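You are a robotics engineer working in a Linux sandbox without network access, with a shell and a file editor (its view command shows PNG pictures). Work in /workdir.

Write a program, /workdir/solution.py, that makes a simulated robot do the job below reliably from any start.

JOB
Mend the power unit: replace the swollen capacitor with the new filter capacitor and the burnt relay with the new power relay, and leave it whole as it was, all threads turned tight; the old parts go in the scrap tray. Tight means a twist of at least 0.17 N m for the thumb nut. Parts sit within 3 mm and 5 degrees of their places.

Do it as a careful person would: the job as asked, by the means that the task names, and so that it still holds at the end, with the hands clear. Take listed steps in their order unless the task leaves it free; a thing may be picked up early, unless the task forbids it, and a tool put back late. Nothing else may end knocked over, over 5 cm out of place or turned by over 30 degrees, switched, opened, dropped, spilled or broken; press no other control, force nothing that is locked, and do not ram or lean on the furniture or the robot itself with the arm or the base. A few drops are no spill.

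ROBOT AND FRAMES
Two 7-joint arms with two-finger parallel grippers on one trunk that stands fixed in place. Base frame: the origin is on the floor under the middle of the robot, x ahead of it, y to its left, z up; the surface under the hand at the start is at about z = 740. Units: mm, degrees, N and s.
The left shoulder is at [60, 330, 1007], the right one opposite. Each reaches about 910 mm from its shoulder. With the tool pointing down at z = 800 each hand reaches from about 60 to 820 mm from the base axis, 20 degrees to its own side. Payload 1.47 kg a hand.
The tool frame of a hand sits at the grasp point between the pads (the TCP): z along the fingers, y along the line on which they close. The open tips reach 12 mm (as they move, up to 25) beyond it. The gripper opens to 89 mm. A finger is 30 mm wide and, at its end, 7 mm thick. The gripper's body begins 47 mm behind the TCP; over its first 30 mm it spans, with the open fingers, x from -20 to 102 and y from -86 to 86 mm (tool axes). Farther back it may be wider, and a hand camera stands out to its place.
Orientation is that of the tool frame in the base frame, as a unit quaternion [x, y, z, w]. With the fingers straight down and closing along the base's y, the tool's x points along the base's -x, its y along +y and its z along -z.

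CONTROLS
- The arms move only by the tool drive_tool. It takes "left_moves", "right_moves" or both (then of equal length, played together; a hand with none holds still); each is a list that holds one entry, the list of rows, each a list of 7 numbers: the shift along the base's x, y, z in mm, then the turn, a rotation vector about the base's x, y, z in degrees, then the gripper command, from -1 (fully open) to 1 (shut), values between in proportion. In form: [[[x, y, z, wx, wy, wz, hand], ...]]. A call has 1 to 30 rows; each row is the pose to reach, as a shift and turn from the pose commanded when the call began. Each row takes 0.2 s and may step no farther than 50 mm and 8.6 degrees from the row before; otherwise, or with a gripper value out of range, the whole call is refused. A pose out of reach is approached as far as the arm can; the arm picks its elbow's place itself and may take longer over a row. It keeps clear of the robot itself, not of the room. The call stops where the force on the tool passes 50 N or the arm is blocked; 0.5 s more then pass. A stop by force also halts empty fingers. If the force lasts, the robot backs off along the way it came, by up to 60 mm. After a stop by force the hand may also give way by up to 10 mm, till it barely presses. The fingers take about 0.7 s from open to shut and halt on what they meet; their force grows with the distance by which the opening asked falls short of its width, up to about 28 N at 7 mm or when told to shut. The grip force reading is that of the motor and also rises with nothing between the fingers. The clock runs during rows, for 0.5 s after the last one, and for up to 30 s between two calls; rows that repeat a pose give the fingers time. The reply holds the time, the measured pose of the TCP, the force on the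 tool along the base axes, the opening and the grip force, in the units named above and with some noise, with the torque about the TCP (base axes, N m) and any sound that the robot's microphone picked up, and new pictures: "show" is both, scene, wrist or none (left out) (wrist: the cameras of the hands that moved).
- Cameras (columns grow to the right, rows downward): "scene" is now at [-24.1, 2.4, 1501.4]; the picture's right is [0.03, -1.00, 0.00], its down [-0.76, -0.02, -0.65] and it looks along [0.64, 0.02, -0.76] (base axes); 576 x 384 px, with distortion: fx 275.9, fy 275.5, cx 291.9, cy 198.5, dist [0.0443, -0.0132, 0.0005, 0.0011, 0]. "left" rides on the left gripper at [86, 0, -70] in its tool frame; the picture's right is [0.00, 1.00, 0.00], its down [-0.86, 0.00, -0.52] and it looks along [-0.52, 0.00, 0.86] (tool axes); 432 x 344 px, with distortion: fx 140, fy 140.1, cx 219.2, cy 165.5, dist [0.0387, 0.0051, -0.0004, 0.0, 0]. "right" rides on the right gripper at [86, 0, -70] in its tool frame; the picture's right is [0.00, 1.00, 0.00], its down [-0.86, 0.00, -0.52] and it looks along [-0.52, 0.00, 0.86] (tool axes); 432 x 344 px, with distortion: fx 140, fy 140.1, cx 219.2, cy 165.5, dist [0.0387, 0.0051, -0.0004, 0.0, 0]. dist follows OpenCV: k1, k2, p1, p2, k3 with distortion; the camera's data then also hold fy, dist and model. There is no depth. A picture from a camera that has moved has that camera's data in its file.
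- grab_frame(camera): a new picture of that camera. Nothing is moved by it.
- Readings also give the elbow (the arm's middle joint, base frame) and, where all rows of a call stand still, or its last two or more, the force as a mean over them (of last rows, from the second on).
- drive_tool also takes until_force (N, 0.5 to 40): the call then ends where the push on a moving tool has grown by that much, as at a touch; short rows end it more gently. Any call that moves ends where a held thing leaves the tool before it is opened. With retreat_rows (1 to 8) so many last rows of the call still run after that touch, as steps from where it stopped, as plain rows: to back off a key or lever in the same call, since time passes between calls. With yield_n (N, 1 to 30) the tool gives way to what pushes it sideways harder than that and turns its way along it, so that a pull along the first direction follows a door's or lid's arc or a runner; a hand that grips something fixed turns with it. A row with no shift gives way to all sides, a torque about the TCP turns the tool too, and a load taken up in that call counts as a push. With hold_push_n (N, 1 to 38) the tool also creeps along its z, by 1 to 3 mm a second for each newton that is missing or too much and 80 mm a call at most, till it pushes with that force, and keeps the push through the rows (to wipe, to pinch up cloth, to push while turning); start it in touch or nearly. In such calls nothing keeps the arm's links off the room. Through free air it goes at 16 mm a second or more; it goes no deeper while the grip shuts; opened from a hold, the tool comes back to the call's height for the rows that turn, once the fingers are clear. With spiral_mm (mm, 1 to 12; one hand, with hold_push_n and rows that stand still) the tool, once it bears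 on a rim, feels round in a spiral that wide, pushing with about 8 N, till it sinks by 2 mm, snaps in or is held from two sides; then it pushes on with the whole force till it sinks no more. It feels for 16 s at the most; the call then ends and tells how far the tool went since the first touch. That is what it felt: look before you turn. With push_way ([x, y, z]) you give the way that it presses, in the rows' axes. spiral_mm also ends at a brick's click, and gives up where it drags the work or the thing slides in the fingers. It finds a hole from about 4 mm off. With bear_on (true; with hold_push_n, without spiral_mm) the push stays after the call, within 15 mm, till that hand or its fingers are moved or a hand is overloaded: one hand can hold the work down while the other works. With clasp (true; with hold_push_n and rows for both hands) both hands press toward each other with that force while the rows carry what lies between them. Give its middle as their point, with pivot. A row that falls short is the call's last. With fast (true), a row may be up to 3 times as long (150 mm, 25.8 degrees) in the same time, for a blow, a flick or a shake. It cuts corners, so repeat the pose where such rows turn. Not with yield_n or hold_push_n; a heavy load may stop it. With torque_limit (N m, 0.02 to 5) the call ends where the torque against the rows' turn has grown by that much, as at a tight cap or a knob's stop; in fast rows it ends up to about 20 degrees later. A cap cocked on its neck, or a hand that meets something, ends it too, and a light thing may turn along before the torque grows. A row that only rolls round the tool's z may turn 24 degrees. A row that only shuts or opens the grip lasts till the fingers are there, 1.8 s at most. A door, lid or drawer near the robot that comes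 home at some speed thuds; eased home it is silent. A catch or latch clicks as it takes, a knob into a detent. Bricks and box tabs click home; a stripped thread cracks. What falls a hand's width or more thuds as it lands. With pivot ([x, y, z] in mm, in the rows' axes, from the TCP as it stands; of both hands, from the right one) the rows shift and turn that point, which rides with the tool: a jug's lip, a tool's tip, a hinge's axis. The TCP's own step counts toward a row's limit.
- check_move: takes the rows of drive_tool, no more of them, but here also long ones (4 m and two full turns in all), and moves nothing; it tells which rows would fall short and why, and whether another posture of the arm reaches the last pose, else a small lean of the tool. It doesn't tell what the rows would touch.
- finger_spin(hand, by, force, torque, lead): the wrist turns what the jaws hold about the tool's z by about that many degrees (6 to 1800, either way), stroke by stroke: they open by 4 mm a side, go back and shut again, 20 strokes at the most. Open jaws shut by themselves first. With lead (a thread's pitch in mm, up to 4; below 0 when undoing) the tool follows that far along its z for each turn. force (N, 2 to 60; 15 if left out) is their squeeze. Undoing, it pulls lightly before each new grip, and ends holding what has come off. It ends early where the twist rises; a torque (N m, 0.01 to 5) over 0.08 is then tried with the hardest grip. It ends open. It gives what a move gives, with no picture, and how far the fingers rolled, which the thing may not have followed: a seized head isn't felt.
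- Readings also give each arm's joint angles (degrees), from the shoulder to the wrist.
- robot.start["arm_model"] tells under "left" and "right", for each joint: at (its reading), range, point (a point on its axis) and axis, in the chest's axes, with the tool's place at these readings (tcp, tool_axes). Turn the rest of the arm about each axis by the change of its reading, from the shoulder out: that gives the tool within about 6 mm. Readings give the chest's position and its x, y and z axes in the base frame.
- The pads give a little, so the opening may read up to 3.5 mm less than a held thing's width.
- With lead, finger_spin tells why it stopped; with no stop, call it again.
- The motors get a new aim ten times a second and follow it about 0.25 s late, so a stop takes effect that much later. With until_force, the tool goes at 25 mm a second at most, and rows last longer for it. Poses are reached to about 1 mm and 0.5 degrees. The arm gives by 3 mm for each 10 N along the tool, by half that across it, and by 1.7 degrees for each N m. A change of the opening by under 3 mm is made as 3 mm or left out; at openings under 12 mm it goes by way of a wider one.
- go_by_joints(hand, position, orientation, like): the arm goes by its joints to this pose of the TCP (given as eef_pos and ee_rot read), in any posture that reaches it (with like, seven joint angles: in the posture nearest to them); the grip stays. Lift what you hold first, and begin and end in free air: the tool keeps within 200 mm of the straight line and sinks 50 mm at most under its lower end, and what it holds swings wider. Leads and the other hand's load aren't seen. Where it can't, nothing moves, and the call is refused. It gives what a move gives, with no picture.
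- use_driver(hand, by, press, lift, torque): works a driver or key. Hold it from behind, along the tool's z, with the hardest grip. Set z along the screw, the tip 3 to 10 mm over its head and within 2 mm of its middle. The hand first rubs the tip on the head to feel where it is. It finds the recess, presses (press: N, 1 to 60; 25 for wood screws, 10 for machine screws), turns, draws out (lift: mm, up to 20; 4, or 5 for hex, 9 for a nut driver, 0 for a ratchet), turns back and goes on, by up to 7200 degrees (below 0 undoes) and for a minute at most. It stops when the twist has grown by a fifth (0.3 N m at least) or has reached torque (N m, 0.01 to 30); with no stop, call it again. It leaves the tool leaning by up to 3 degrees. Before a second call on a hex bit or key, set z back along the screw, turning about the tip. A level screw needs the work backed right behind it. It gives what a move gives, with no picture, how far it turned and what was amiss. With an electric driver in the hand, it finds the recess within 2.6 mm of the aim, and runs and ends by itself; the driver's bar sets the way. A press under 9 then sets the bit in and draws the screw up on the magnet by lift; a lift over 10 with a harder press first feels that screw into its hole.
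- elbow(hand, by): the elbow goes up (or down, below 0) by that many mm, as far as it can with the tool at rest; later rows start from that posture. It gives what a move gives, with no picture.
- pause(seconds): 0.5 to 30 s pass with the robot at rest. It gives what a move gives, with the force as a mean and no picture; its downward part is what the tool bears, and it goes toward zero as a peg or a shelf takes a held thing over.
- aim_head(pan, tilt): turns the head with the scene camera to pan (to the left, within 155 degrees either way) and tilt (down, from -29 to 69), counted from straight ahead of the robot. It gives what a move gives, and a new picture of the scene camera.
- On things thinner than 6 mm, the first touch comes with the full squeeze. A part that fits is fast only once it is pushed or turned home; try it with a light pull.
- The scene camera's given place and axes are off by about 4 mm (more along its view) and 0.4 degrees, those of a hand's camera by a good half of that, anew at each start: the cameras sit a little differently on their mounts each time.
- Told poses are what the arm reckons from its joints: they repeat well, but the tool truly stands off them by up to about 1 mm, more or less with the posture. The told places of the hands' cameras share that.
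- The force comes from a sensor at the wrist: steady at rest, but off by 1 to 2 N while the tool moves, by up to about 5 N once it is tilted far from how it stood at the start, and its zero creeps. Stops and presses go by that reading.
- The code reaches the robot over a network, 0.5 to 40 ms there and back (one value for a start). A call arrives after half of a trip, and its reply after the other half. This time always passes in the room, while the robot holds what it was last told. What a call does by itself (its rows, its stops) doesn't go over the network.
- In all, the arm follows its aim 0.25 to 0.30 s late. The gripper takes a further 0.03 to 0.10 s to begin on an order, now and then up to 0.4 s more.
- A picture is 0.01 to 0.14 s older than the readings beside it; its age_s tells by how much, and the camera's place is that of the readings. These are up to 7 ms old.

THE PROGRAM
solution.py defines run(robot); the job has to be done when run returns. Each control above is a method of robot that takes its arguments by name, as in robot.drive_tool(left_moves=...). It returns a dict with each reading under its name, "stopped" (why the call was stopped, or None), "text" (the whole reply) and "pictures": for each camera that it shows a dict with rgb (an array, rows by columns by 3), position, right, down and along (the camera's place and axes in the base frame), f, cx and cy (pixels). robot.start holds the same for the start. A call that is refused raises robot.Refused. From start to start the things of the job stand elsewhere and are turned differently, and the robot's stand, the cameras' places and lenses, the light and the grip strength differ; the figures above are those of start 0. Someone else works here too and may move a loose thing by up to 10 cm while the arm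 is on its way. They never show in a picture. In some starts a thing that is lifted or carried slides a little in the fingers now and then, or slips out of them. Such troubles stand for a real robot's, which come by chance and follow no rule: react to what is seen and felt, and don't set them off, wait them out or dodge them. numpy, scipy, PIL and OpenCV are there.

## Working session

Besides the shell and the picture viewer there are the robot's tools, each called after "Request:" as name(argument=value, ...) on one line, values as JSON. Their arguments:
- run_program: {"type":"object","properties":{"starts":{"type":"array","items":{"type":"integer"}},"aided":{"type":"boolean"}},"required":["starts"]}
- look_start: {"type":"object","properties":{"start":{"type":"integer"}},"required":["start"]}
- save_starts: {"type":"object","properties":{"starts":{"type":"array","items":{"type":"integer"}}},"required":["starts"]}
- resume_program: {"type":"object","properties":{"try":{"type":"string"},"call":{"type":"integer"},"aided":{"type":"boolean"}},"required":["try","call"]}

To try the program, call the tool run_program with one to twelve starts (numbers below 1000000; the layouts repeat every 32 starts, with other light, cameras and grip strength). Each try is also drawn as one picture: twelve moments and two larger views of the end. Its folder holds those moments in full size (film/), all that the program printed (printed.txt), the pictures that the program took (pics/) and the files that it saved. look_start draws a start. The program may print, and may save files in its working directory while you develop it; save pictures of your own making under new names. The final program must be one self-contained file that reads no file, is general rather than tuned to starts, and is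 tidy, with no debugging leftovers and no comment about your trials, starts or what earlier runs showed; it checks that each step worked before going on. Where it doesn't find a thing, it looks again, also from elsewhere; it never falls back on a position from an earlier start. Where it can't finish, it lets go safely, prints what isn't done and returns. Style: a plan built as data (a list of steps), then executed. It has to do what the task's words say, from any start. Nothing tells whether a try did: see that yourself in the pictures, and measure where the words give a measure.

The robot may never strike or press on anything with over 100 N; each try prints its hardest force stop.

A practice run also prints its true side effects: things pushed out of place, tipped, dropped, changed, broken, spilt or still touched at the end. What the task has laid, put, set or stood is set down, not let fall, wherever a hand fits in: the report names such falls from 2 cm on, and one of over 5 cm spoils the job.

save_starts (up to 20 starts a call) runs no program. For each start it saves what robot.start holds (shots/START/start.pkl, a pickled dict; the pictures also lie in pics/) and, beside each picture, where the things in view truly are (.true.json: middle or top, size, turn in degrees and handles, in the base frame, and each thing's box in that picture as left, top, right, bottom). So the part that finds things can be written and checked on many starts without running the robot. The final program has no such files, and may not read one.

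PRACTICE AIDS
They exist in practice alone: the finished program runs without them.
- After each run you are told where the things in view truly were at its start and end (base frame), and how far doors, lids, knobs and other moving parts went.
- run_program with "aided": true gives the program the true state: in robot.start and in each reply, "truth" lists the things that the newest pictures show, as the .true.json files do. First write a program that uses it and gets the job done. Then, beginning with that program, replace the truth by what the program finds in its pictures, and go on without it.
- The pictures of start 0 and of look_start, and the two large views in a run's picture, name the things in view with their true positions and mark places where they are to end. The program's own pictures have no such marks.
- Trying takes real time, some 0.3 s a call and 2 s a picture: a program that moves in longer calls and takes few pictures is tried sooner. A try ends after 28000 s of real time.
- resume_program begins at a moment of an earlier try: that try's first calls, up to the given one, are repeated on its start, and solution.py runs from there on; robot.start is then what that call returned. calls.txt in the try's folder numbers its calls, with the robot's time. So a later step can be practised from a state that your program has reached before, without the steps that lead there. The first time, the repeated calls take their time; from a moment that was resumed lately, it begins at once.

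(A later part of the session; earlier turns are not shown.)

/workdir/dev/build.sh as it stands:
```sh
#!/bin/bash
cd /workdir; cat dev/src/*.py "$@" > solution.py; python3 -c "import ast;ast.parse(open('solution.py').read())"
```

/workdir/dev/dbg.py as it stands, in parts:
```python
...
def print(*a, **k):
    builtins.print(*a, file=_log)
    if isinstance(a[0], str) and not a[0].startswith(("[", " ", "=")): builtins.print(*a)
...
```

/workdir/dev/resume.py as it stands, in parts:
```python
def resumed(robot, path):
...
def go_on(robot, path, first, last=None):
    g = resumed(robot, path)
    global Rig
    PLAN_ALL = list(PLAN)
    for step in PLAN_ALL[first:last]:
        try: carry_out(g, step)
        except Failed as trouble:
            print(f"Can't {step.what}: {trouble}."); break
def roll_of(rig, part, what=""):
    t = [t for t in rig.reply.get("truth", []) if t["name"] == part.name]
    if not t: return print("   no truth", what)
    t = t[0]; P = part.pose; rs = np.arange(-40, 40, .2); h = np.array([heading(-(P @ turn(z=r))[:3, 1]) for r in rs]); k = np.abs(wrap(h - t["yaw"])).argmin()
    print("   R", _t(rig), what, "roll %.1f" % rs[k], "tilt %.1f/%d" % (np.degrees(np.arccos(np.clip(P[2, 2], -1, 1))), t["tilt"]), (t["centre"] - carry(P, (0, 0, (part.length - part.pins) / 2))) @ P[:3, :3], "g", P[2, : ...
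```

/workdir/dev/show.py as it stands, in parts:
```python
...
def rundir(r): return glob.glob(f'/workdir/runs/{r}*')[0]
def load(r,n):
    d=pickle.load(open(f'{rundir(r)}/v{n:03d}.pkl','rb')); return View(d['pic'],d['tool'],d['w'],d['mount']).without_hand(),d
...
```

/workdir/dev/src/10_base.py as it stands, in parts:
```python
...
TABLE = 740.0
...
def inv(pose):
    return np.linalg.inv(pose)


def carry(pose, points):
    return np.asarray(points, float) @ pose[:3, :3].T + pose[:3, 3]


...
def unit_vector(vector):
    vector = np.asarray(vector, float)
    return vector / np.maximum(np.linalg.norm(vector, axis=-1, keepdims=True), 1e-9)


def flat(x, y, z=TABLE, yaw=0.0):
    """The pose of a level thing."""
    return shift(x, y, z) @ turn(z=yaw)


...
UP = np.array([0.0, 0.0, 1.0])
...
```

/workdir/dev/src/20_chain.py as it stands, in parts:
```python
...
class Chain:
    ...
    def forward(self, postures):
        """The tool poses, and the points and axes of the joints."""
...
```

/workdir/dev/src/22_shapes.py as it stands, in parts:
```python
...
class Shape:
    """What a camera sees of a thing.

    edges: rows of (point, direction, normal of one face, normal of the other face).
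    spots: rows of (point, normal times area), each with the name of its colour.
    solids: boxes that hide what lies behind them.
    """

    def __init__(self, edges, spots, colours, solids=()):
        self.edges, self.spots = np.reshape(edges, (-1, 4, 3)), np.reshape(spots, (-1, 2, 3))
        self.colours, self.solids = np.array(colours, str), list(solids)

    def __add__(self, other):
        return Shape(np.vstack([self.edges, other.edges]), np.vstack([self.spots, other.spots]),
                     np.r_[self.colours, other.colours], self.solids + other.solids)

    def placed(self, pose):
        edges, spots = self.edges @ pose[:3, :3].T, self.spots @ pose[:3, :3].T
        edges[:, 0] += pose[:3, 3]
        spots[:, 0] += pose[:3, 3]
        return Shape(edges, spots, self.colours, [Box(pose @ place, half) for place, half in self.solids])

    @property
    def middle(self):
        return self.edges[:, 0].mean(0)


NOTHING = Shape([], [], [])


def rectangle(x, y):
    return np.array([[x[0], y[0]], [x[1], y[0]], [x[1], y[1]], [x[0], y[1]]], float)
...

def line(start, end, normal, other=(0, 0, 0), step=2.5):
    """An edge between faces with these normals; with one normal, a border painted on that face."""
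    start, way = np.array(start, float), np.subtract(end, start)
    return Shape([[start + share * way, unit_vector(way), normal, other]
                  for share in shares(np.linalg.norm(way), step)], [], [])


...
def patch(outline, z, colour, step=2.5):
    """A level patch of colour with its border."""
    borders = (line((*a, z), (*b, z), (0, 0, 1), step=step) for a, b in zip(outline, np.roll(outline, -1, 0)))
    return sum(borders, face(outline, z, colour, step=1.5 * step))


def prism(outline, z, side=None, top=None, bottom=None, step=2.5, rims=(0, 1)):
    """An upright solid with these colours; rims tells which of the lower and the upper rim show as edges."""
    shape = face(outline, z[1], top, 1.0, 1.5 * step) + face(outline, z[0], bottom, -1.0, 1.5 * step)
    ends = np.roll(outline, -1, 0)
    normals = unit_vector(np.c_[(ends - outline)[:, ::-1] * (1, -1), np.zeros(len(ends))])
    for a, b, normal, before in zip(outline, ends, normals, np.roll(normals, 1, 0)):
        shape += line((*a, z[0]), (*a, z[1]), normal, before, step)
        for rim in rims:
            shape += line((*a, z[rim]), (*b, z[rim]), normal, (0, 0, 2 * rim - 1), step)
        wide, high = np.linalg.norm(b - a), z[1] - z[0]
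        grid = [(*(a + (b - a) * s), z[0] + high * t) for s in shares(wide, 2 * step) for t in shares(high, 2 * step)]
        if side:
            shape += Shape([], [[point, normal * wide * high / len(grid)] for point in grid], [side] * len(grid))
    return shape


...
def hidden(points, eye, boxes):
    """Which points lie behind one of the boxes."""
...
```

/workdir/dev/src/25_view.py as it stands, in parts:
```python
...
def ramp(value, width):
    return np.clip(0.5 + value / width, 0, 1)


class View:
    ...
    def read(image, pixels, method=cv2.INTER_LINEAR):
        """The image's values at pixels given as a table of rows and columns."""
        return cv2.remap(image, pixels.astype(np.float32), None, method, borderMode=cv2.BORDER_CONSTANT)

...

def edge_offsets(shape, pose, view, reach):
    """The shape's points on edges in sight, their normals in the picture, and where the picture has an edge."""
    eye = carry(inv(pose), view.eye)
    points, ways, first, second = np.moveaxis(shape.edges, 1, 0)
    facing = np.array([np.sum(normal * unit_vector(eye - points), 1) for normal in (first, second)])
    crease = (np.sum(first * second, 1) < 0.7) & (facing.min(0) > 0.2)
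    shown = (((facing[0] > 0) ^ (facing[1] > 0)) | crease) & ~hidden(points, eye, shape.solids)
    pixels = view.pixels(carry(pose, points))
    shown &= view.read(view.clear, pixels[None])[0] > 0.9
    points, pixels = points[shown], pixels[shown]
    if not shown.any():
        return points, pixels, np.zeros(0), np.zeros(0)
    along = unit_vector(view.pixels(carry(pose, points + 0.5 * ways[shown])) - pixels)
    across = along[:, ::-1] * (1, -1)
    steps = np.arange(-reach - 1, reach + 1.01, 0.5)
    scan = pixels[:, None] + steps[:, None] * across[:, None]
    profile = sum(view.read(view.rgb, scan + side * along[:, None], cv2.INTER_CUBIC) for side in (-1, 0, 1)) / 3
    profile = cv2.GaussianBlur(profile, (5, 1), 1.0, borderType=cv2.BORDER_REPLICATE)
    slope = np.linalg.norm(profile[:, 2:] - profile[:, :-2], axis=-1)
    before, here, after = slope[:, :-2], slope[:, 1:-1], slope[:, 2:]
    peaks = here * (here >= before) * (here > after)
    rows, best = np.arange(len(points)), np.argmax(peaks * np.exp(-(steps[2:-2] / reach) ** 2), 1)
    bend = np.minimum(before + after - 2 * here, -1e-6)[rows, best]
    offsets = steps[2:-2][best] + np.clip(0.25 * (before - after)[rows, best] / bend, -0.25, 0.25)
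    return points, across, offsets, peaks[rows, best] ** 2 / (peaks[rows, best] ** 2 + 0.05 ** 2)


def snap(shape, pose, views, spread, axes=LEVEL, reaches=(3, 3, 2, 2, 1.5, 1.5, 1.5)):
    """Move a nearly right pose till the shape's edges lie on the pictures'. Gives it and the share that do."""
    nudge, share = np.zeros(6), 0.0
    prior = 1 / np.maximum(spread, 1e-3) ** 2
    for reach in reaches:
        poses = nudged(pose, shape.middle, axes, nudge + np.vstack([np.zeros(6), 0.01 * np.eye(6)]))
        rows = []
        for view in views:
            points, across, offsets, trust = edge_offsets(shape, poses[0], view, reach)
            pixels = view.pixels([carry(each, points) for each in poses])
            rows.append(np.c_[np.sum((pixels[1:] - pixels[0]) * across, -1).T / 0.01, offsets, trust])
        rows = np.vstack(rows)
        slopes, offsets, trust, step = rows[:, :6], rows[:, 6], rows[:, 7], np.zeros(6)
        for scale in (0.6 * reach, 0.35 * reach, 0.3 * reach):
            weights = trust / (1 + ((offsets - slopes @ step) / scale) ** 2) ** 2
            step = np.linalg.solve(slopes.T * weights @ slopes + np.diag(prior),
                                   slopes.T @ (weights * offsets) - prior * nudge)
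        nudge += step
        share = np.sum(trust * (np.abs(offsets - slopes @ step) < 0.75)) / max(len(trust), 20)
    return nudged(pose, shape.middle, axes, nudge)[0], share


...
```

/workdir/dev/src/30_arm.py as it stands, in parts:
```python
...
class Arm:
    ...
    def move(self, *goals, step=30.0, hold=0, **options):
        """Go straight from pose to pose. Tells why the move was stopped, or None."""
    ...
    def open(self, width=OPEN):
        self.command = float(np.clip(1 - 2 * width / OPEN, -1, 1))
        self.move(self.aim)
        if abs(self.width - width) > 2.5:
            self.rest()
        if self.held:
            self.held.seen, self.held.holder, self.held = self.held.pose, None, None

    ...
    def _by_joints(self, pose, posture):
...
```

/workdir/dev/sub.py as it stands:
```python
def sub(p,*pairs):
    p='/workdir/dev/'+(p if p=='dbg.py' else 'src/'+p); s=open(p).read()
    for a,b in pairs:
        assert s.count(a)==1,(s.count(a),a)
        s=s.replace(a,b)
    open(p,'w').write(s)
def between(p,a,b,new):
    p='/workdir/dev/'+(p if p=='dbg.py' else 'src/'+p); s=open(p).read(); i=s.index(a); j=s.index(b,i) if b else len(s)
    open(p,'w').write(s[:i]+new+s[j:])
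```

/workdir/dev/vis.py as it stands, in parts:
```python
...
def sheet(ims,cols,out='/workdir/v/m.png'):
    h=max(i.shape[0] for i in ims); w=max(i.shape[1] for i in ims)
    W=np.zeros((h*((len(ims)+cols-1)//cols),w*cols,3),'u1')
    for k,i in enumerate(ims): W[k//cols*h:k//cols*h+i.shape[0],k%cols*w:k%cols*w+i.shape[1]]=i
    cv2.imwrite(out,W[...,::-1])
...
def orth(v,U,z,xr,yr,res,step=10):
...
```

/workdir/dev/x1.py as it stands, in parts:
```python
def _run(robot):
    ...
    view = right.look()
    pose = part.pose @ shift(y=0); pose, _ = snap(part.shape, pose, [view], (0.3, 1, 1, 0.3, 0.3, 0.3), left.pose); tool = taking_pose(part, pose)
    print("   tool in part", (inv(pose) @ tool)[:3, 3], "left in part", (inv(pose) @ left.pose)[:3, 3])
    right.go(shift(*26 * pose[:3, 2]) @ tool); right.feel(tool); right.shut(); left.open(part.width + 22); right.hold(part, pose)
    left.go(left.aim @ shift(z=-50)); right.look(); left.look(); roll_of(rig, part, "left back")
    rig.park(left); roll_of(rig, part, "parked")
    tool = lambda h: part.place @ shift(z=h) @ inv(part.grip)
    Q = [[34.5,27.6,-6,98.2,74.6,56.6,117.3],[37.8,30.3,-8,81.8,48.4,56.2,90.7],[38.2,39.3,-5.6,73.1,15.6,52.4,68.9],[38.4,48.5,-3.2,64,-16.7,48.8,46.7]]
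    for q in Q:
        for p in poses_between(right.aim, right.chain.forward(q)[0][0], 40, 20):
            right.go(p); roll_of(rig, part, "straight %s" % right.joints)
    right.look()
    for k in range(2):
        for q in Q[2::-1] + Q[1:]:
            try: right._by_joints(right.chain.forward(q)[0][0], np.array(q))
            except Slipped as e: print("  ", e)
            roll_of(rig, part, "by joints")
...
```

```bash
cd /workdir; cut -c1-220 runs/018_start1/log.txt
```

```text
   tool in part [-3. -0. 42.] left in part [  0.1 -18.1  -6.9]
[123 350s] shut right 30.0 grip 27.7 [-0.2 -0.1  1.1]
   R [129 354s] left back roll -0.2 tilt 69.7/69 [ 0.2 -1.1  0.3] g [ 0.  -0.9  0.3] w 30.0
   R [135 362s] parked roll -0.4 tilt 69.6/69 [-0.1 -0.9  0.8] g [ 0.  -0.9  0.3] w 30.0
   R [136 363s] straight [ 32.1  25.1  -5.1 110.6  93.7  57.5 132.7] roll -0.8 tilt 72.5/72 [-0.7 -0.9  0.6] g [-0.3 -0.9  0.3] w 30.0
   R [137 364s] straight [ 33.4  26.4  -5.9 104.4  84.5  57.2 124.8] roll -2.2 tilt 74.4/74 [-0.7 -0.2  0.2] g [-0.5 -0.8  0.3] w 30.0
   R [138 365s] straight [ 35.1  27.7  -6.8  98.2  75.   56.8 117.1] roll -2.2 tilt 74.5/75 [-0.5 -0.4  0. ] g [-0.7 -0.7  0.3] w 30.0
   R [139 367s] straight [ 36.1  28.9  -7.8  91.9  65.7  57.5 109.3] roll -2.2 tilt 72.9/74 [-0.9 -0.1  1. ] g [-0.8 -0.4  0.3] w 30.0
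   R [140 368s] straight [ 37.3  29.9  -8.6  86.2  57.   57.4 100.3] roll -3.2 tilt 69.8/71 [-0.4 -0.2  0.8] g [-0.9 -0.2  0.3] w 30.0
   R [141 369s] straight [38.7 30.6 -9.3 81.3 48.9 56.8 90.9] roll -1.8 tilt 65.0/66 [-0.8  0.6  0.1] g [-0.9  0.1  0.4] w 30.0
   R [142 370s] straight [ 39.6  34.9 -10.7  75.6  39.6  58.7  83. ] roll -1.8 tilt 55.6/57 [-0.5  0.1  0.5] g [-0.8  0.2  0.6] w 30.0
   R [143 372s] straight [ 41.3  37.9 -12.2  72.9  30.9  57.3  74. ] roll -1.4 tilt 45.4/47 [-0.5  0.5  1.4] g [-0.7  0.3  0.7] w 30.0
   R [144 373s] straight [ 43.6  40.4 -14.1  72.   22.5  54.2  65.6] roll -0.8 tilt 34.4/36 [-0.1  1.1  1. ] g [-0.5  0.3  0.8] w 30.0
   R [145 374s] straight [ 44.7  44.5 -15.5  66.6  14.4  54.8  57.1] roll 0.0 tilt 23.4/25 [0.5 0.7 0.8] g [-0.3  0.3  0.9] w 30.0
   R [146 375s] straight [ 46.3  47.7 -17.2  64.1   6.6  52.5  48.3] roll -0.2 tilt 11.7/13 [0.6 0.5 1.4] g [-0.1  0.1  1. ] w 30.0
   R [147 376s] straight [ 47.9  50.1 -19.2  64.   -1.   47.9  39.6] roll -0.8 tilt 0.1/1 [0.1 0.4 1.5] g [ 0. -0.  1.] w 30.0
   R [150 379s] by joints roll -1.0 tilt 34.2/36 [-0.3  0.6  0.6] g [-0.5  0.3  0.8] w 30.0
   R [151 380s] by joints roll -6.6 tilt 65.2/66 [-0.8  0.5  0.4] g [-0.9  0.1  0.4] w 29.7
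   R [152 382s] by joints roll -6.2 tilt 74.3/74 [-0.8 -0.5  0.1] g [-0.7 -0.7  0.3] w 29.7
   R [153 383s] by joints roll -7.2 tilt 65.1/66 [-0.6  0.5  1.1] g [-0.9  0.1  0.4] w 29.7
   R [154 385s] by joints roll -5.4 tilt 34.2/35 [0.2 0.5 1.2] g [-0.5  0.3  0.8] w 29.7
   R [155 386s] by joints roll -5.0 tilt 0.3/0 [ 0.  -0.1  0.9] g [ 0. -0.  1.] w 29.7
   R [156 388s] by joints roll -5.4 tilt 34.3/35 [0.3 0.9 1.3] g [-0.5  0.3  0.8] w 29.7
   R [157 389s] by joints roll -6.6 tilt 65.0/65 [-0.2 -0.3  0.8] g [-0.9  0.1  0.4] w 29.7
   R [158 390s] by joints roll -5.4 tilt 74.3/74 [-0.3 -0.6  0.3] g [-0.7 -0.7  0.3] w 29.7
   R [159 392s] by joints roll -6.8 tilt 65.0/65 [-0.5  0.3  0.5] g [-0.9  0.1  0.4] w 29.7
   R [160 393s] by joints roll -5.4 tilt 34.4/35 [-0.1  0.4  1.6] g [-0.5  0.3  0.8] w 29.7
   R [161 395s] by joints roll -9.0 tilt 0.2/0 [ 0.7 -0.1  0.5] g [-0. -0.  1.] w 29.7
   R [165 398s] by joints roll -9.0 tilt 51.0/51 [0.3 0.3 0.7] g [-0.7  0.3  0.6] w 29.7
   R [166 400s] by joints roll -9.4 tilt 0.1/0 [ 1.4 -0.1  1. ] g [ 0. -0.  1.] w 29.7
   R [169 402s] shift roll -9.2 tilt 0.1/0 [0.8 0.4 1. ] g [-0.  0.  1.] w 29.7
   R [170 404s] shift roll -9.2 tilt 0.1/0 [1.3 0.4 0.9] g [-0. -0.  1.] w 29.7
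   R [171 405s] shift roll -9.2 tilt 0.1/0 [0.5 0.5 1.3] g [-0. -0.  1.] w 29.7
   R [172 406s] shift roll -9.2 tilt 0.2/0 [0.6 0.3 0.5] g [-0. -0.  1.] w 29.7
   R [173 408s] shift roll -9.4 tilt 0.0/0 [0.6 0.2 1.3] g [-0.  0.  1.] w 29.7
   R [174 410s] shift roll -9.2 tilt 0.1/0 [1.1 0.7 0.5] g [-0. -0.  1.] w 29.7
```

```bash
cd /workdir/dev; python3 - <<'E'
s=open('x1.py').read()
a=s.index('    for q in Q:')
s=s[:a]+'''    Q = np.array([right.joints] + Q); T = list(right.chain.forward(Q)[0]); T[0] = right.aim
    right.move(*T[1:], step=40); roll_of(rig, part, "drive %s" % right.joints)
    for k in range(4):
        right.move(*T[-2::-1], step=40); right.move(*T[1:], step=40); roll_of(rig, part, "drive %s" % right.joints)
    def legs(a, b, n):
        for f in np.arange(1, n + 1) / n:
            q = a + (b - a) * f
            try: right._by_joints(right.chain.forward(q)[0][0], q)
            except Slipped as e: print("  ", e)
    for n in (4, 2, 1, 1, 1):
        for a, b in ((4, 3), (3, 2), (2, 1), (1, 2), (2, 3), (3, 4)):
            legs(Q[a], Q[b], n)
            if b in (1, 4): roll_of(rig, part, "by joints %d" % n)
'''
open('x1.py','w').write(s)
E
./build.sh dev/dbg.py dev/resume.py dev/x1.py
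```

```text
(no output)
```

Request:
resume_program(try="015_start1", call=117, aided=true)

```text
start 1: the program ran to its end; ended at 435 s after 47 calls; force stops 0; side effects: psu capacitor on the floor; picture: runs/019_start1/film.png
truly, at the start (base frame, mm): vented guard middle [665.0, 82.0, 795.0], turned -90.0 degrees; filter capacitor middle [530.0, 141.0, 755.0], turned -57.0 degrees; power relay middle [673.0, 276.0, 753.0], turned 155.0 degrees; thumb nut middle [665.0, 82.0, 829.0], turned -90.0 degrees; psu scrap top [690.0, -87.0, 744.0], turned -6.0 degrees; power unit middle [665.0, 130.0, 785.0], turned -90.0 degrees; spares holder middle [631.0, 371.0, 747.0], turned -82.0 degrees; scrap tray middle [690.0, -87.0, 751.0], turned -6.0 degrees
truly, at the end (base frame, mm): vented guard middle [525.0, -76.0, 768.0], turned 180.0 degrees; filter capacitor middle [-369.0, -116.0, 15.0], turned -78.0 degrees; power relay middle [673.0, 276.0, 753.0], turned 155.0 degrees; thumb nut middle [525.0, 45.0, 746.0], turned 85.0 degrees; swollen capacitor middle [666.0, -85.0, 759.0], turned -95.0 degrees; burnt relay middle [632.0, 81.0, 788.0], turned -91.0 degrees; psu scrap top [690.0, -87.0, 744.0], turned -6.0 degrees; power unit middle [663.0, 129.0, 785.0], turned -91.0 degrees; scrap tray middle [690.0, -87.0, 751.0], turned -6.0 degrees; spares holder middle [631.0, 371.0, 747.0], turned -82.0 degrees; leaflet middle [945.0, 121.0, 873.0], turned -95.0 degrees
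Traceback (most recent call last):
  File "solution.py", line 1792, in run
    try: _run(robot)
         ~~~~^^^^^^^
  File "solution.py", line 1847, in _run
    if b in (1, 4): roll_of(rig, part, "by joints %d" % n)
                    ~~~~~~~^^^^^^^^^^^^^^^^^^^^^^^^^^^^^^^
  File "solution.py", line 1823, in roll_of
    t = t[0]; P = part.pose; rs = np.arange(-40, 40, .2); h = np.array([heading(-(P @ turn(z=r))[:3, 1]) for r in rs]); k = np.abs(wrap(h - t["yaw"])).argmin()
                                                                                  ~~^~~~~~~~~~~
ValueError: matmul: Input operand 0 does not have enough dimensions (has 0, gufunc core with signature (n?,k),(k,m?)->(n?,m?) requires 1)
```

```bash
cd /workdir; cut -c1-220 runs/019_start1/log.txt
```

```text
   tool in part [-3. -0. 42.] left in part [  0.1 -18.1  -6.9]
[123 350s] shut right 30.0 grip 27.7 [-0.2 -0.1  1.1]
   R [129 354s] left back roll -0.2 tilt 69.7/69 [ 0.1 -1.   0.4] g [ 0.  -0.9  0.3] w 30.0
   R [135 361s] parked roll -0.2 tilt 69.7/69 [ 0.2 -1.1 -0.1] g [ 0.  -0.9  0.3] w 30.0
   R [137 369s] drive [ 47.7  50.3 -19.1  63.5  -0.9  48.2  39.4] roll 0.2 tilt 0.2/2 [0.4 0.8 1.1] g [-0. -0.  1.] w 30.0
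   R [141 383s] drive [ 48.7  50.5 -20.7  63.5   0.6  48.4  38.6] roll -5.0 tilt 0.3/0 [ 0.3 -0.3  1. ] g [-0. -0.  1.] w 30.0
[144 392s] drive_tool {'heard': 'thud, thud'} stopped in row 7 (right hand): the held thing left the tool; the commanded pose is now the measured one z 938.4 w 0.0
   R [144 392s] drive [ 32.7  27.   -4.7 101.9  80.5  56.9 122.1] roll 39.8 tilt 74.7/86 [1061.6  188.3 -362.8] g [-0.6 -0.8  0.3] w 0.0
[145 398s] drive_tool {'heard': 'thud'} None z 989.2 w 0.0
   R [148 409s] drive [ 47.6  49.7 -18.6  64.5  -1.5  47.6  39.2] roll 12.6 tilt 0.1/90 [-1064.4  -205.5  -855.4] g [ 0. -0.  1.] w 0.0
   R [152 423s] drive [ 47.3  49.8 -18.3  64.2  -1.6  47.9  39.5] roll 12.8 tilt 0.1/90 [-1060.2  -212.6  -859. ] g [-0. -0.  1.] w 0.0
   the filter capacitor slipped out of the right hand
Traceback (most recent call last):
  File "solution.py", line 1792, in run
    try: _run(robot)
         ~~~~^^^^^^^
  File "solution.py", line 1847, in _run
    if b in (1, 4): roll_of(rig, part, "by joints %d" % n)
                    ~~~~~~~^^^^^^^^^^^^^^^^^^^^^^^^^^^^^^^
  File "solution.py", line 1823, in roll_of
    t = t[0]; P = part.pose; rs = np.arange(-40, 40, .2); h = np.array([heading(-(P @ turn(z=r))[:3, 1]) for r in rs]); k = np.abs(wrap(h - t["yaw"])).argmin()
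                                                                                  ~~^~~~~~~~~~~
ValueError: matmul: Input operand 0 does not have enough dimensions (has 0, gufunc core with signature (n?,k),(k,m?)->(n?,m?) requires 1)
```

```bash
cd /workdir/dev
ls ../runs/018_start1/v0*.pkl; python3 - <<'E'
from show import *
ims=[]
U=flat(663.3,129.2,TABLE,-1)
for r,n,U in (('015_start1',5,flat(665,130)),('015_start1',11,U),('018_start1',37,U),('018_start1',39,U)):
    v,d=load(r,n); print(n,carry(inv(U),v.eye)); ims.append(orth(v,U,27,(-85,85),(-110,110),0.28))
sheet(ims,2)
E
```

```text
../runs/018_start1/v031.pkl
../runs/018_start1/v032.pkl
../runs/018_start1/v033.pkl
../runs/018_start1/v034.pkl
../runs/018_start1/v035.pkl
../runs/018_start1/v036.pkl
../runs/018_start1/v037.pkl
../runs/018_start1/v038.pkl
../runs/018_start1/v039.pkl
../runs/018_start1/v040.pkl
5 [ 74.96 -49.48 253.89]
11 [-71.06  92.93 202.72]
37 [ 49.92 -50.21 273.69]
39 [ 64.32 -49.95 239.29]
```

View /workdir/v/m.png

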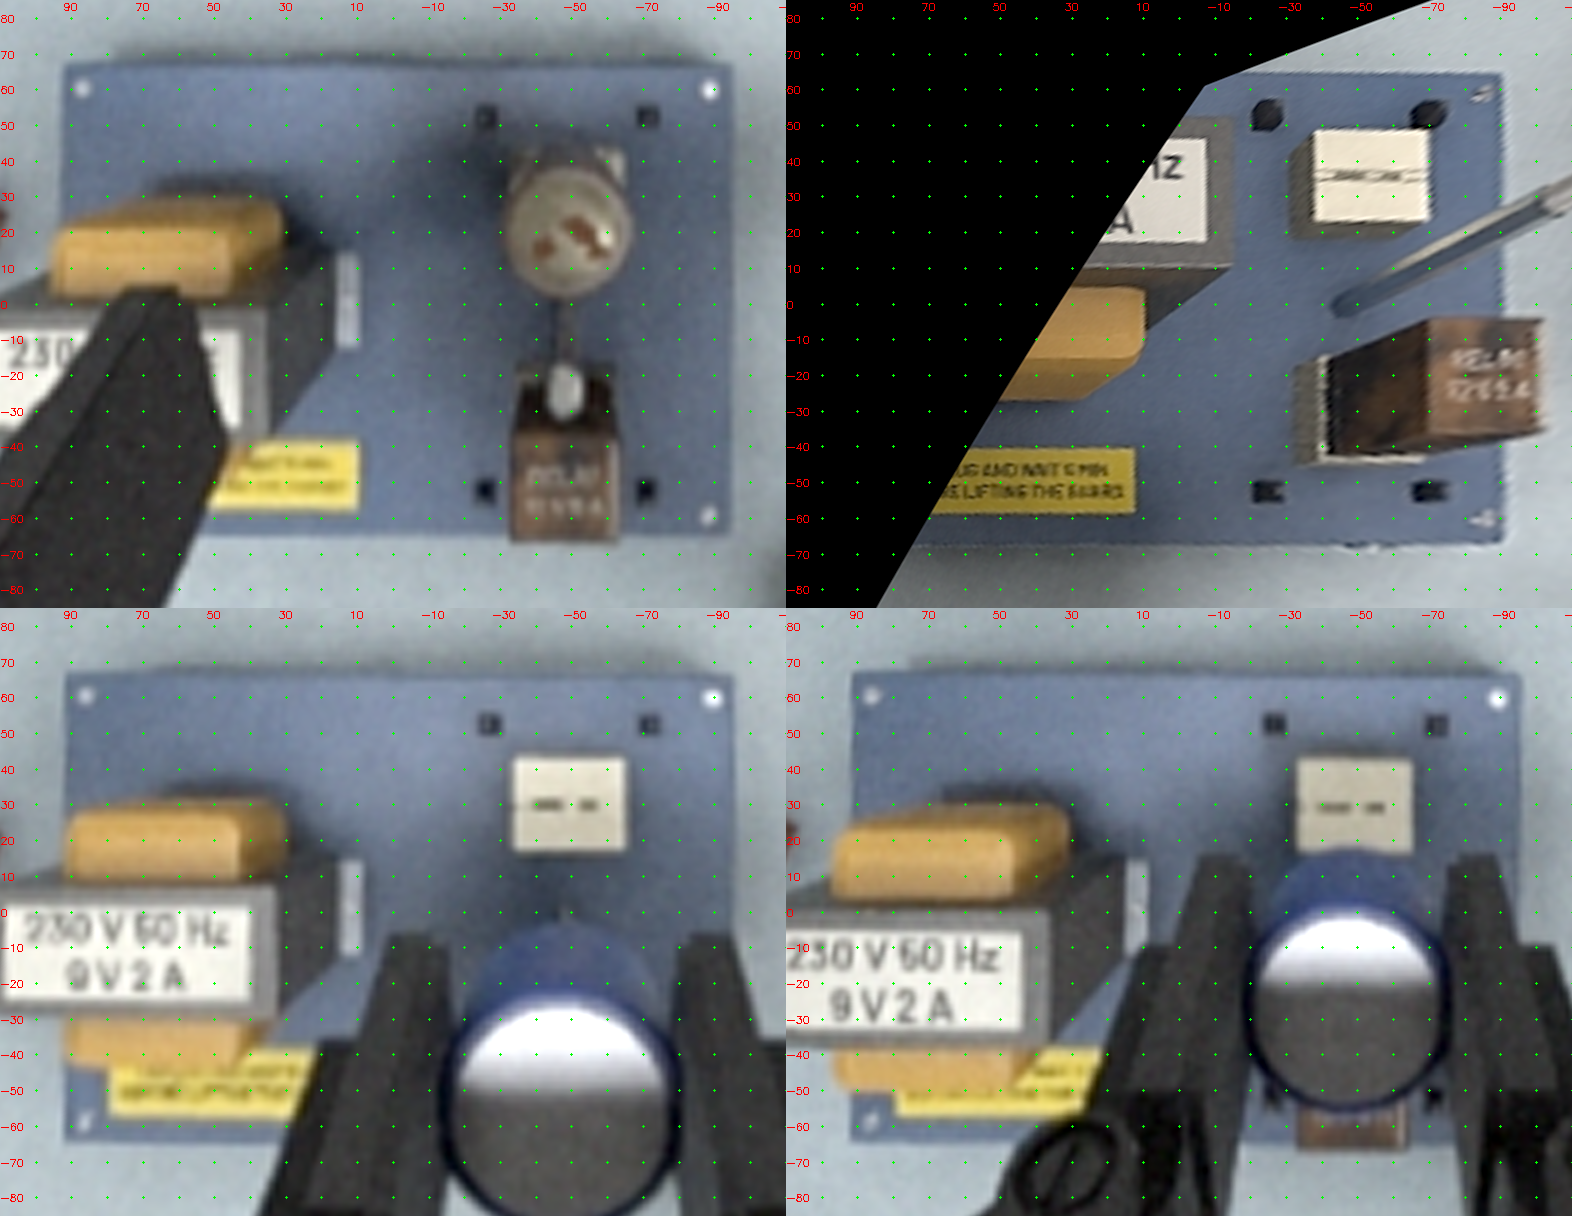

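```bash
cd /workdir/dev; cp -r src src_v1; python3 - <<'E'
from sub import *
sub('22_shapes.py',
('''    edges: rows of (point, direction, normal of one face, normal of the other face).
''','''    edges: rows of (point, direction, normal of one face, normal of the other face, way to the redder side).
'''),
('np.reshape(edges, (-1, 4, 3))','np.reshape(edges, (-1, 5, 3))'),
('''NOTHING = Shape([], [], [])
''','''NOTHING = Shape([], [], [])
# Whether a colour is redder (1) or bluer (-1) than what usually lies beside it.
WARMTH = {"blue": -1, "slate": -1, "orange": 1, "red": 1, "yellow": 1, "brass": 1, "cream": 1, "silver": 1}
'''),
('''def line(start, end, normal, other=(0, 0, 0), step=2.5):''','''def line(start, end, normal, other=(0, 0, 0), step=2.5, warm=(0, 0, 0)):'''),
('unit_vector(way), normal, other]','unit_vector(way), normal, other, warm]'),
('''    borders = (line((*a, z), (*b, z), (0, 0, 1), step=step) for a, b in zip(outline, np.roll(outline, -1, 0)))
''','''    borders = (line((*a, z), (*b, z), UP, step=step, warm=WARMTH.get(colour, 0) * np.cross(UP, (*b - a, 0)))
               for a, b in zip(outline, np.roll(outline, -1, 0)))
'''),
('''    ends = np.roll(outline, -1, 0)
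''','''    ends, cold = np.roll(outline, -1, 0), -WARMTH.get(side, 0)
'''),
('''normal, before, step)
''','''normal, before, step, cold * (normal + before))
'''),
('''            shape += line((*a, z[rim]), (*b, z[rim]), normal, (0, 0, 2 * rim - 1), step)
''','''            lid = (2 * rim - 1) * UP
            shape += line((*a, z[rim]), (*b, z[rim]), normal, lid, step, cold * (normal + lid))
'''))
between('25_view.py','def edge_offsets','def snap','''def edge_offsets(shape, pose, view, reach):
    """The shape's points on edges in sight, their normals in the picture, and where the picture has an edge."""
    eye = carry(inv(pose), view.eye)
    points, _, first, second, _ = np.moveaxis(shape.edges, 1, 0)
    facing = np.array([np.sum(normal * unit_vector(eye - points), 1) for normal in (first, second)])
    crease = (np.sum(first * second, 1) < 0.7) & (facing.min(0) > 0.2)
    shown = (((facing[0] > 0) ^ (facing[1] > 0)) | crease) & ~hidden(points, eye, shape.solids)
    pixels = view.pixels(carry(pose, points))
    shown &= view.read(view.clear, pixels[None])[0] > 0.9
    (points, ways, _, _, warm), pixels = np.moveaxis(shape.edges[shown], 1, 0), pixels[shown]
    if not shown.any():
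        return points, pixels, np.zeros(0), np.zeros(0)
    along = unit_vector(view.pixels(carry(pose, points + 0.5 * ways)) - pixels)
    across = along[:, ::-1] * (1, -1)
    sense = np.sign(np.sum((view.pixels(carry(pose, points + 0.5 * unit_vector(warm))) - pixels) * across, 1))
    steps = np.arange(-reach - 1, reach + 1.01, 0.5)
    scan = pixels[:, None] + steps[:, None] * across[:, None]
    profile = sum(view.read(view.rgb, scan + side * along[:, None], cv2.INTER_CUBIC) for side in (-1, 0, 1)) / 3
    profile = cv2.GaussianBlur(profile, (5, 1), 1.0, borderType=cv2.BORDER_REPLICATE)
    slope = np.linalg.norm(profile[:, 2:] - profile[:, :-2], axis=-1)
    warmth = (profile[..., 0] - profile[..., 2]) / (np.abs(profile[..., 0] + profile[..., 2]) + 0.08)
    before, here, after = slope[:, :-2], slope[:, 1:-1], slope[:, 2:]
    peaks = here * (here >= before) * (here > after)
    peaks *= ramp(sense[:, None] * (warmth[:, 4:] - warmth[:, :-4]) + 0.015, 0.06)
    rows, best = np.arange(len(points)), np.argmax(peaks * np.exp(-(steps[2:-2] / reach) ** 2), 1)
    bend = np.minimum(before + after - 2 * here, -1e-6)[rows, best]
    offsets = steps[2:-2][best] + np.clip(0.25 * (before - after)[rows, best] / bend, -0.25, 0.25)
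    return points, across, offsets, peaks[rows, best] ** 2 / (peaks[rows, best] ** 2 + 0.04 ** 2)


''')
E
python3 - <<'E'
from show import *
import json
print([t for t in json.load(open(glob.glob('/workdir/shots/1/pics/*scene*.true.json')[0]))] if 0 else '')
v,d=load('015_start1',11)
for t in d['truth'].values(): print(t)
for r in ('012_start0','013_start0','013_start1','013_start2','014_start1','015_start1','016_start1','018_start1'):
    out=[]
    for f in sorted(glob.glob(rundir(r)+'/v0*.pkl')):
        d=pickle.load(open(f,'rb')); u=d['truth'].get('power unit'); out.append((f[-7:-4],d['side'][0],u and (u['centre'][:2],u['yaw'])))
    print(r,out)
E
cat truth.py
```

```text
{'name': 'vented guard', 'centre': [525.0, -76.0, 768.0], 'size': [56.0, 116.0, 56.0], 'yaw': 180.0, 'tilt': 0, 'foot_top_z': [740.0, 796.0]}
{'name': 'filter capacitor', 'centre': [529.0, 113.0, 899.0], 'size': [30.0, 30.0, 44.0], 'yaw': 57.0, 'tilt': 68, 'foot_top_z': [877.0, 922.0]}
{'name': 'power relay', 'centre': [673.0, 276.0, 753.0], 'size': [26.0, 26.0, 38.0], 'yaw': 155.0, 'tilt': 90, 'foot_top_z': [740.0, 766.0]}
{'name': 'thumb nut', 'centre': [525.0, 45.0, 746.0], 'size': [22.0, 22.0, 13.0], 'yaw': 85.0, 'tilt': 0, 'foot_top_z': [740.0, 753.0]}
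{'name': 'swollen capacitor', 'centre': [666.0, -85.0, 759.0], 'size': [30.0, 30.0, 44.0], 'yaw': -95.0, 'tilt': 90, 'foot_top_z': [744.0, 774.0]}
{'name': 'burnt relay', 'centre': [632.0, 81.0, 788.0], 'size': [26.0, 26.0, 38.0], 'yaw': -91.0, 'tilt': 0, 'foot_top_z': [769.0, 807.0]}
{'name': 'psu scrap', 'top': [690.0, -87.0, 744.0], 'size': [124.0, 94.0], 'yaw': -6.0}
{'name': 'power unit', 'centre': [663.0, 129.0, 785.0], 'size': [190.0, 134.0, 90.0], 'yaw': -91.0, 'tilt': 0, 'foot_top_z': [740.0, 830.0]}
{'name': 'spares holder', 'centre': [631.0, 371.0, 747.0], 'size': [72.0, 124.0, 15.0], 'yaw': -82.0, 'tilt': 0, 'foot_top_z': [740.0, 755.0]}
{'name': 'scrap tray', 'centre': [690.0, -87.0, 751.0], 'size': [130.0, 100.0, 22.0], 'yaw': -6.0, 'tilt': 0, 'foot_top_z': [740.0, 762.0]}
{'name': 'microfibre cloth', 'centre': [623.0, -462.0, 853.0], 'corners': [[716.0, -372.0, 853.0], [530.0, -365.0, 853.0], [524.0, -550.0, 853.0], [710.0, -557.0, 853.0]], 'top_z': 855.0, 'own_corners': [[530.0, -365.0, 853.0], [524.0, -550.0, 853.0], [710.0, -557.0, 853.0], [716.0, -372.0, 853.0]], 'lies_open': 1.0}
{'name': 'leaflet', 'centre': [945.0, 121.0, 873.0], 'size': [420.0, 193.0, 265.0], 'yaw': -95.0, 'tilt': 0, 'foot_top_z': [740.0, 1005.0]}
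012_start0 [('001', 'l', ([615.0, 80.0], -90.0)), ('002', 'r', ([615.0, 80.0], -90.0)), ('003', 'r', ([615.0, 80.0], -90.0)), ('004', 'r', ([615.0, 80.0], -90.0)), ('005', 'r', ([615.0, 80.0], -90.0)), ('006', 'r', ([615.0, 80.0], -90.0)), ('007', 'r', ([615.0, 80.0], -90.0)), ('008', 'r', ([614.0, 79.0], -91.0)), ('009', 'r', ([614.0, 79.0], -91.0)), ('010', 'r', ([614.0, 79.0], -91.0)), ('011', 'l', ([614.0, 79.0], -91.0)), ('012', 'r', ([614.0, 79.0], -91.0)), ('013', 'l', ([614.0, 79.0], -91.0)), ('014', 'r', ([614.0, 79.0], -91.0)), ('015', 'l', ([614.0, 79.0], -91.0)), ('016', 'r', ([614.0, 79.0], -91.0)), ('017', 'l', ([614.0, 79.0], -91.0)), ('018', 'l', ([614.0, 79.0], -91.0)), ('019', 'r', ([614.0, 79.0], -91.0))]
013_start0 [('001', 'l', ([615.0, 80.0], -90.0)), ('002', 'r', ([615.0, 80.0], -90.0)), ('003', 'r', ([615.0, 80.0], -90.0)), ('004', 'r', ([615.0, 80.0], -90.0)), ('005', 'r', ([615.0, 80.0], -90.0)), ('006', 'r', ([615.0, 80.0], -90.0)), ('007', 'r', ([615.0, 80.0], -90.0)), ('008', 'r', ([614.0, 79.0], -91.0)), ('009', 'r', ([614.0, 79.0], -91.0)), ('010', 'r', ([614.0, 79.0], -91.0)), ('011', 'l', ([614.0, 79.0], -91.0)), ('012', 'l', ([614.0, 79.0], -91.0)), ('013', 'l', ([614.0, 79.0], -91.0)), ('014', 'l', ([614.0, 79.0], -91.0)), ('015', 'l', ([614.0, 79.0], -91.0)), ('016', 'l', ([614.0, 79.0], -91.0))]
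013_start1 [('001', 'l', ([665.0, 130.0], -90.0)), ('002', 'r', ([665.0, 130.0], -90.0))]
013_start2 [('001', 'l', ([665.0, 80.0], -90.0)), ('002', 'r', ([665.0, 80.0], -90.0)), ('003', 'r', ([665.0, 80.0], -90.0)), ('004', 'r', ([665.0, 80.0], -90.0))]
014_start1 [('001', 'l', ([665.0, 130.0], -90.0)), ('002', 'r', ([665.0, 130.0], -90.0)), ('003', 'l', ([665.0, 130.0], -90.0)), ('004', 'l', ([665.0, 130.0], -90.0))]
015_start1 [('001', 'l', ([665.0, 130.0], -90.0)), ('002', 'r', ([665.0, 130.0], -90.0)), ('003', 'l', ([665.0, 130.0], -90.0)), ('004', 'l', ([665.0, 130.0], -90.0)), ('005', 'r', ([665.0, 130.0], -90.0)), ('006', 'r', ([663.0, 129.0], -91.0)), ('007', 'r', ([663.0, 129.0], -91.0)), ('008', 'l', ([663.0, 129.0], -91.0)), ('009', 'l', ([663.0, 129.0], -91.0)), ('010', 'l', ([663.0, 129.0], -91.0)), ('011', 'l', ([663.0, 129.0], -91.0)), ('012', 'r', ([663.0, 129.0], -91.0)), ('013', 'r', ([663.0, 129.0], -91.0)), ('014', 'r', ([663.0, 129.0], -91.0)), ('015', 'r', ([663.0, 129.0], -91.0)), ('016', 'r', ([663.0, 129.0], -91.0)), ('017', 'r', ([663.0, 129.0], -91.0)), ('018', 'r', ([663.0, 129.0], -91.0)), ('019', 'r', ([663.0, 129.0], -91.0)), ('020', 'r', ([663.0, 129.0], -91.0)), ('021', 'r', ([664.0, 129.0], -91.0)), ('022', 'r', ([664.0, 129.0], -91.0))]
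016_start1 [('031', 'r', ([663.0, 129.0], -91.0)), ('032', 'r', ([663.0, 129.0], -91.0)), ('033', 'l', ([663.0, 129.0], -91.0)), ('034', 'r', ([663.0, 129.0], -91.0)), ('035', 'l', ([663.0, 129.0], -91.0)), ('036', 'l', ([663.0, 129.0], -91.0)), ('037', 'r', ([663.0, 129.0], -91.0)), ('038', 'l', ([663.0, 129.0], -91.0)), ('039', 'l', ([663.0, 129.0], -91.0)), ('040', 'r', ([663.0, 129.0], -91.0)), ('041', 'r', ([663.0, 129.0], -91.0)), ('042', 'r', ([663.0, 129.0], -91.0)), ('043', 'r', ([663.0, 129.0], -91.0)), ('044', 'r', ([663.0, 129.0], -91.0))]
018_start1 [('031', 'r', ([663.0, 129.0], -91.0)), ('032', 'r', ([663.0, 129.0], -91.0)), ('033', 'l', ([663.0, 129.0], -91.0)), ('034', 'r', ([663.0, 129.0], -91.0)), ('035', 'r', ([663.0, 129.0], -91.0)), ('036', 'r', ([663.0, 129.0], -91.0)), ('037', 'r', ([663.0, 129.0], -91.0)), ('038', 'r', ([663.0, 129.0], -91.0)), ('039', 'r', ([663.0, 129.0], -91.0)), ('040', 'r', ([663.0, 129.0], -91.0))]
import json,pickle,numpy as np
def start(s): return pickle.load(open(f'/workdir/shots/{s}/start.pkl','rb'))
def truth(s): return {t['name']:t for c in('scene','left','right') for t in json.load(open(f'/workdir/shots/{s}/pics/000_{c}.true.json'))['things']}
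def unit_xy(s): return np.array(truth(s)['vented guard']['centre'][:2])+[0,48]
```

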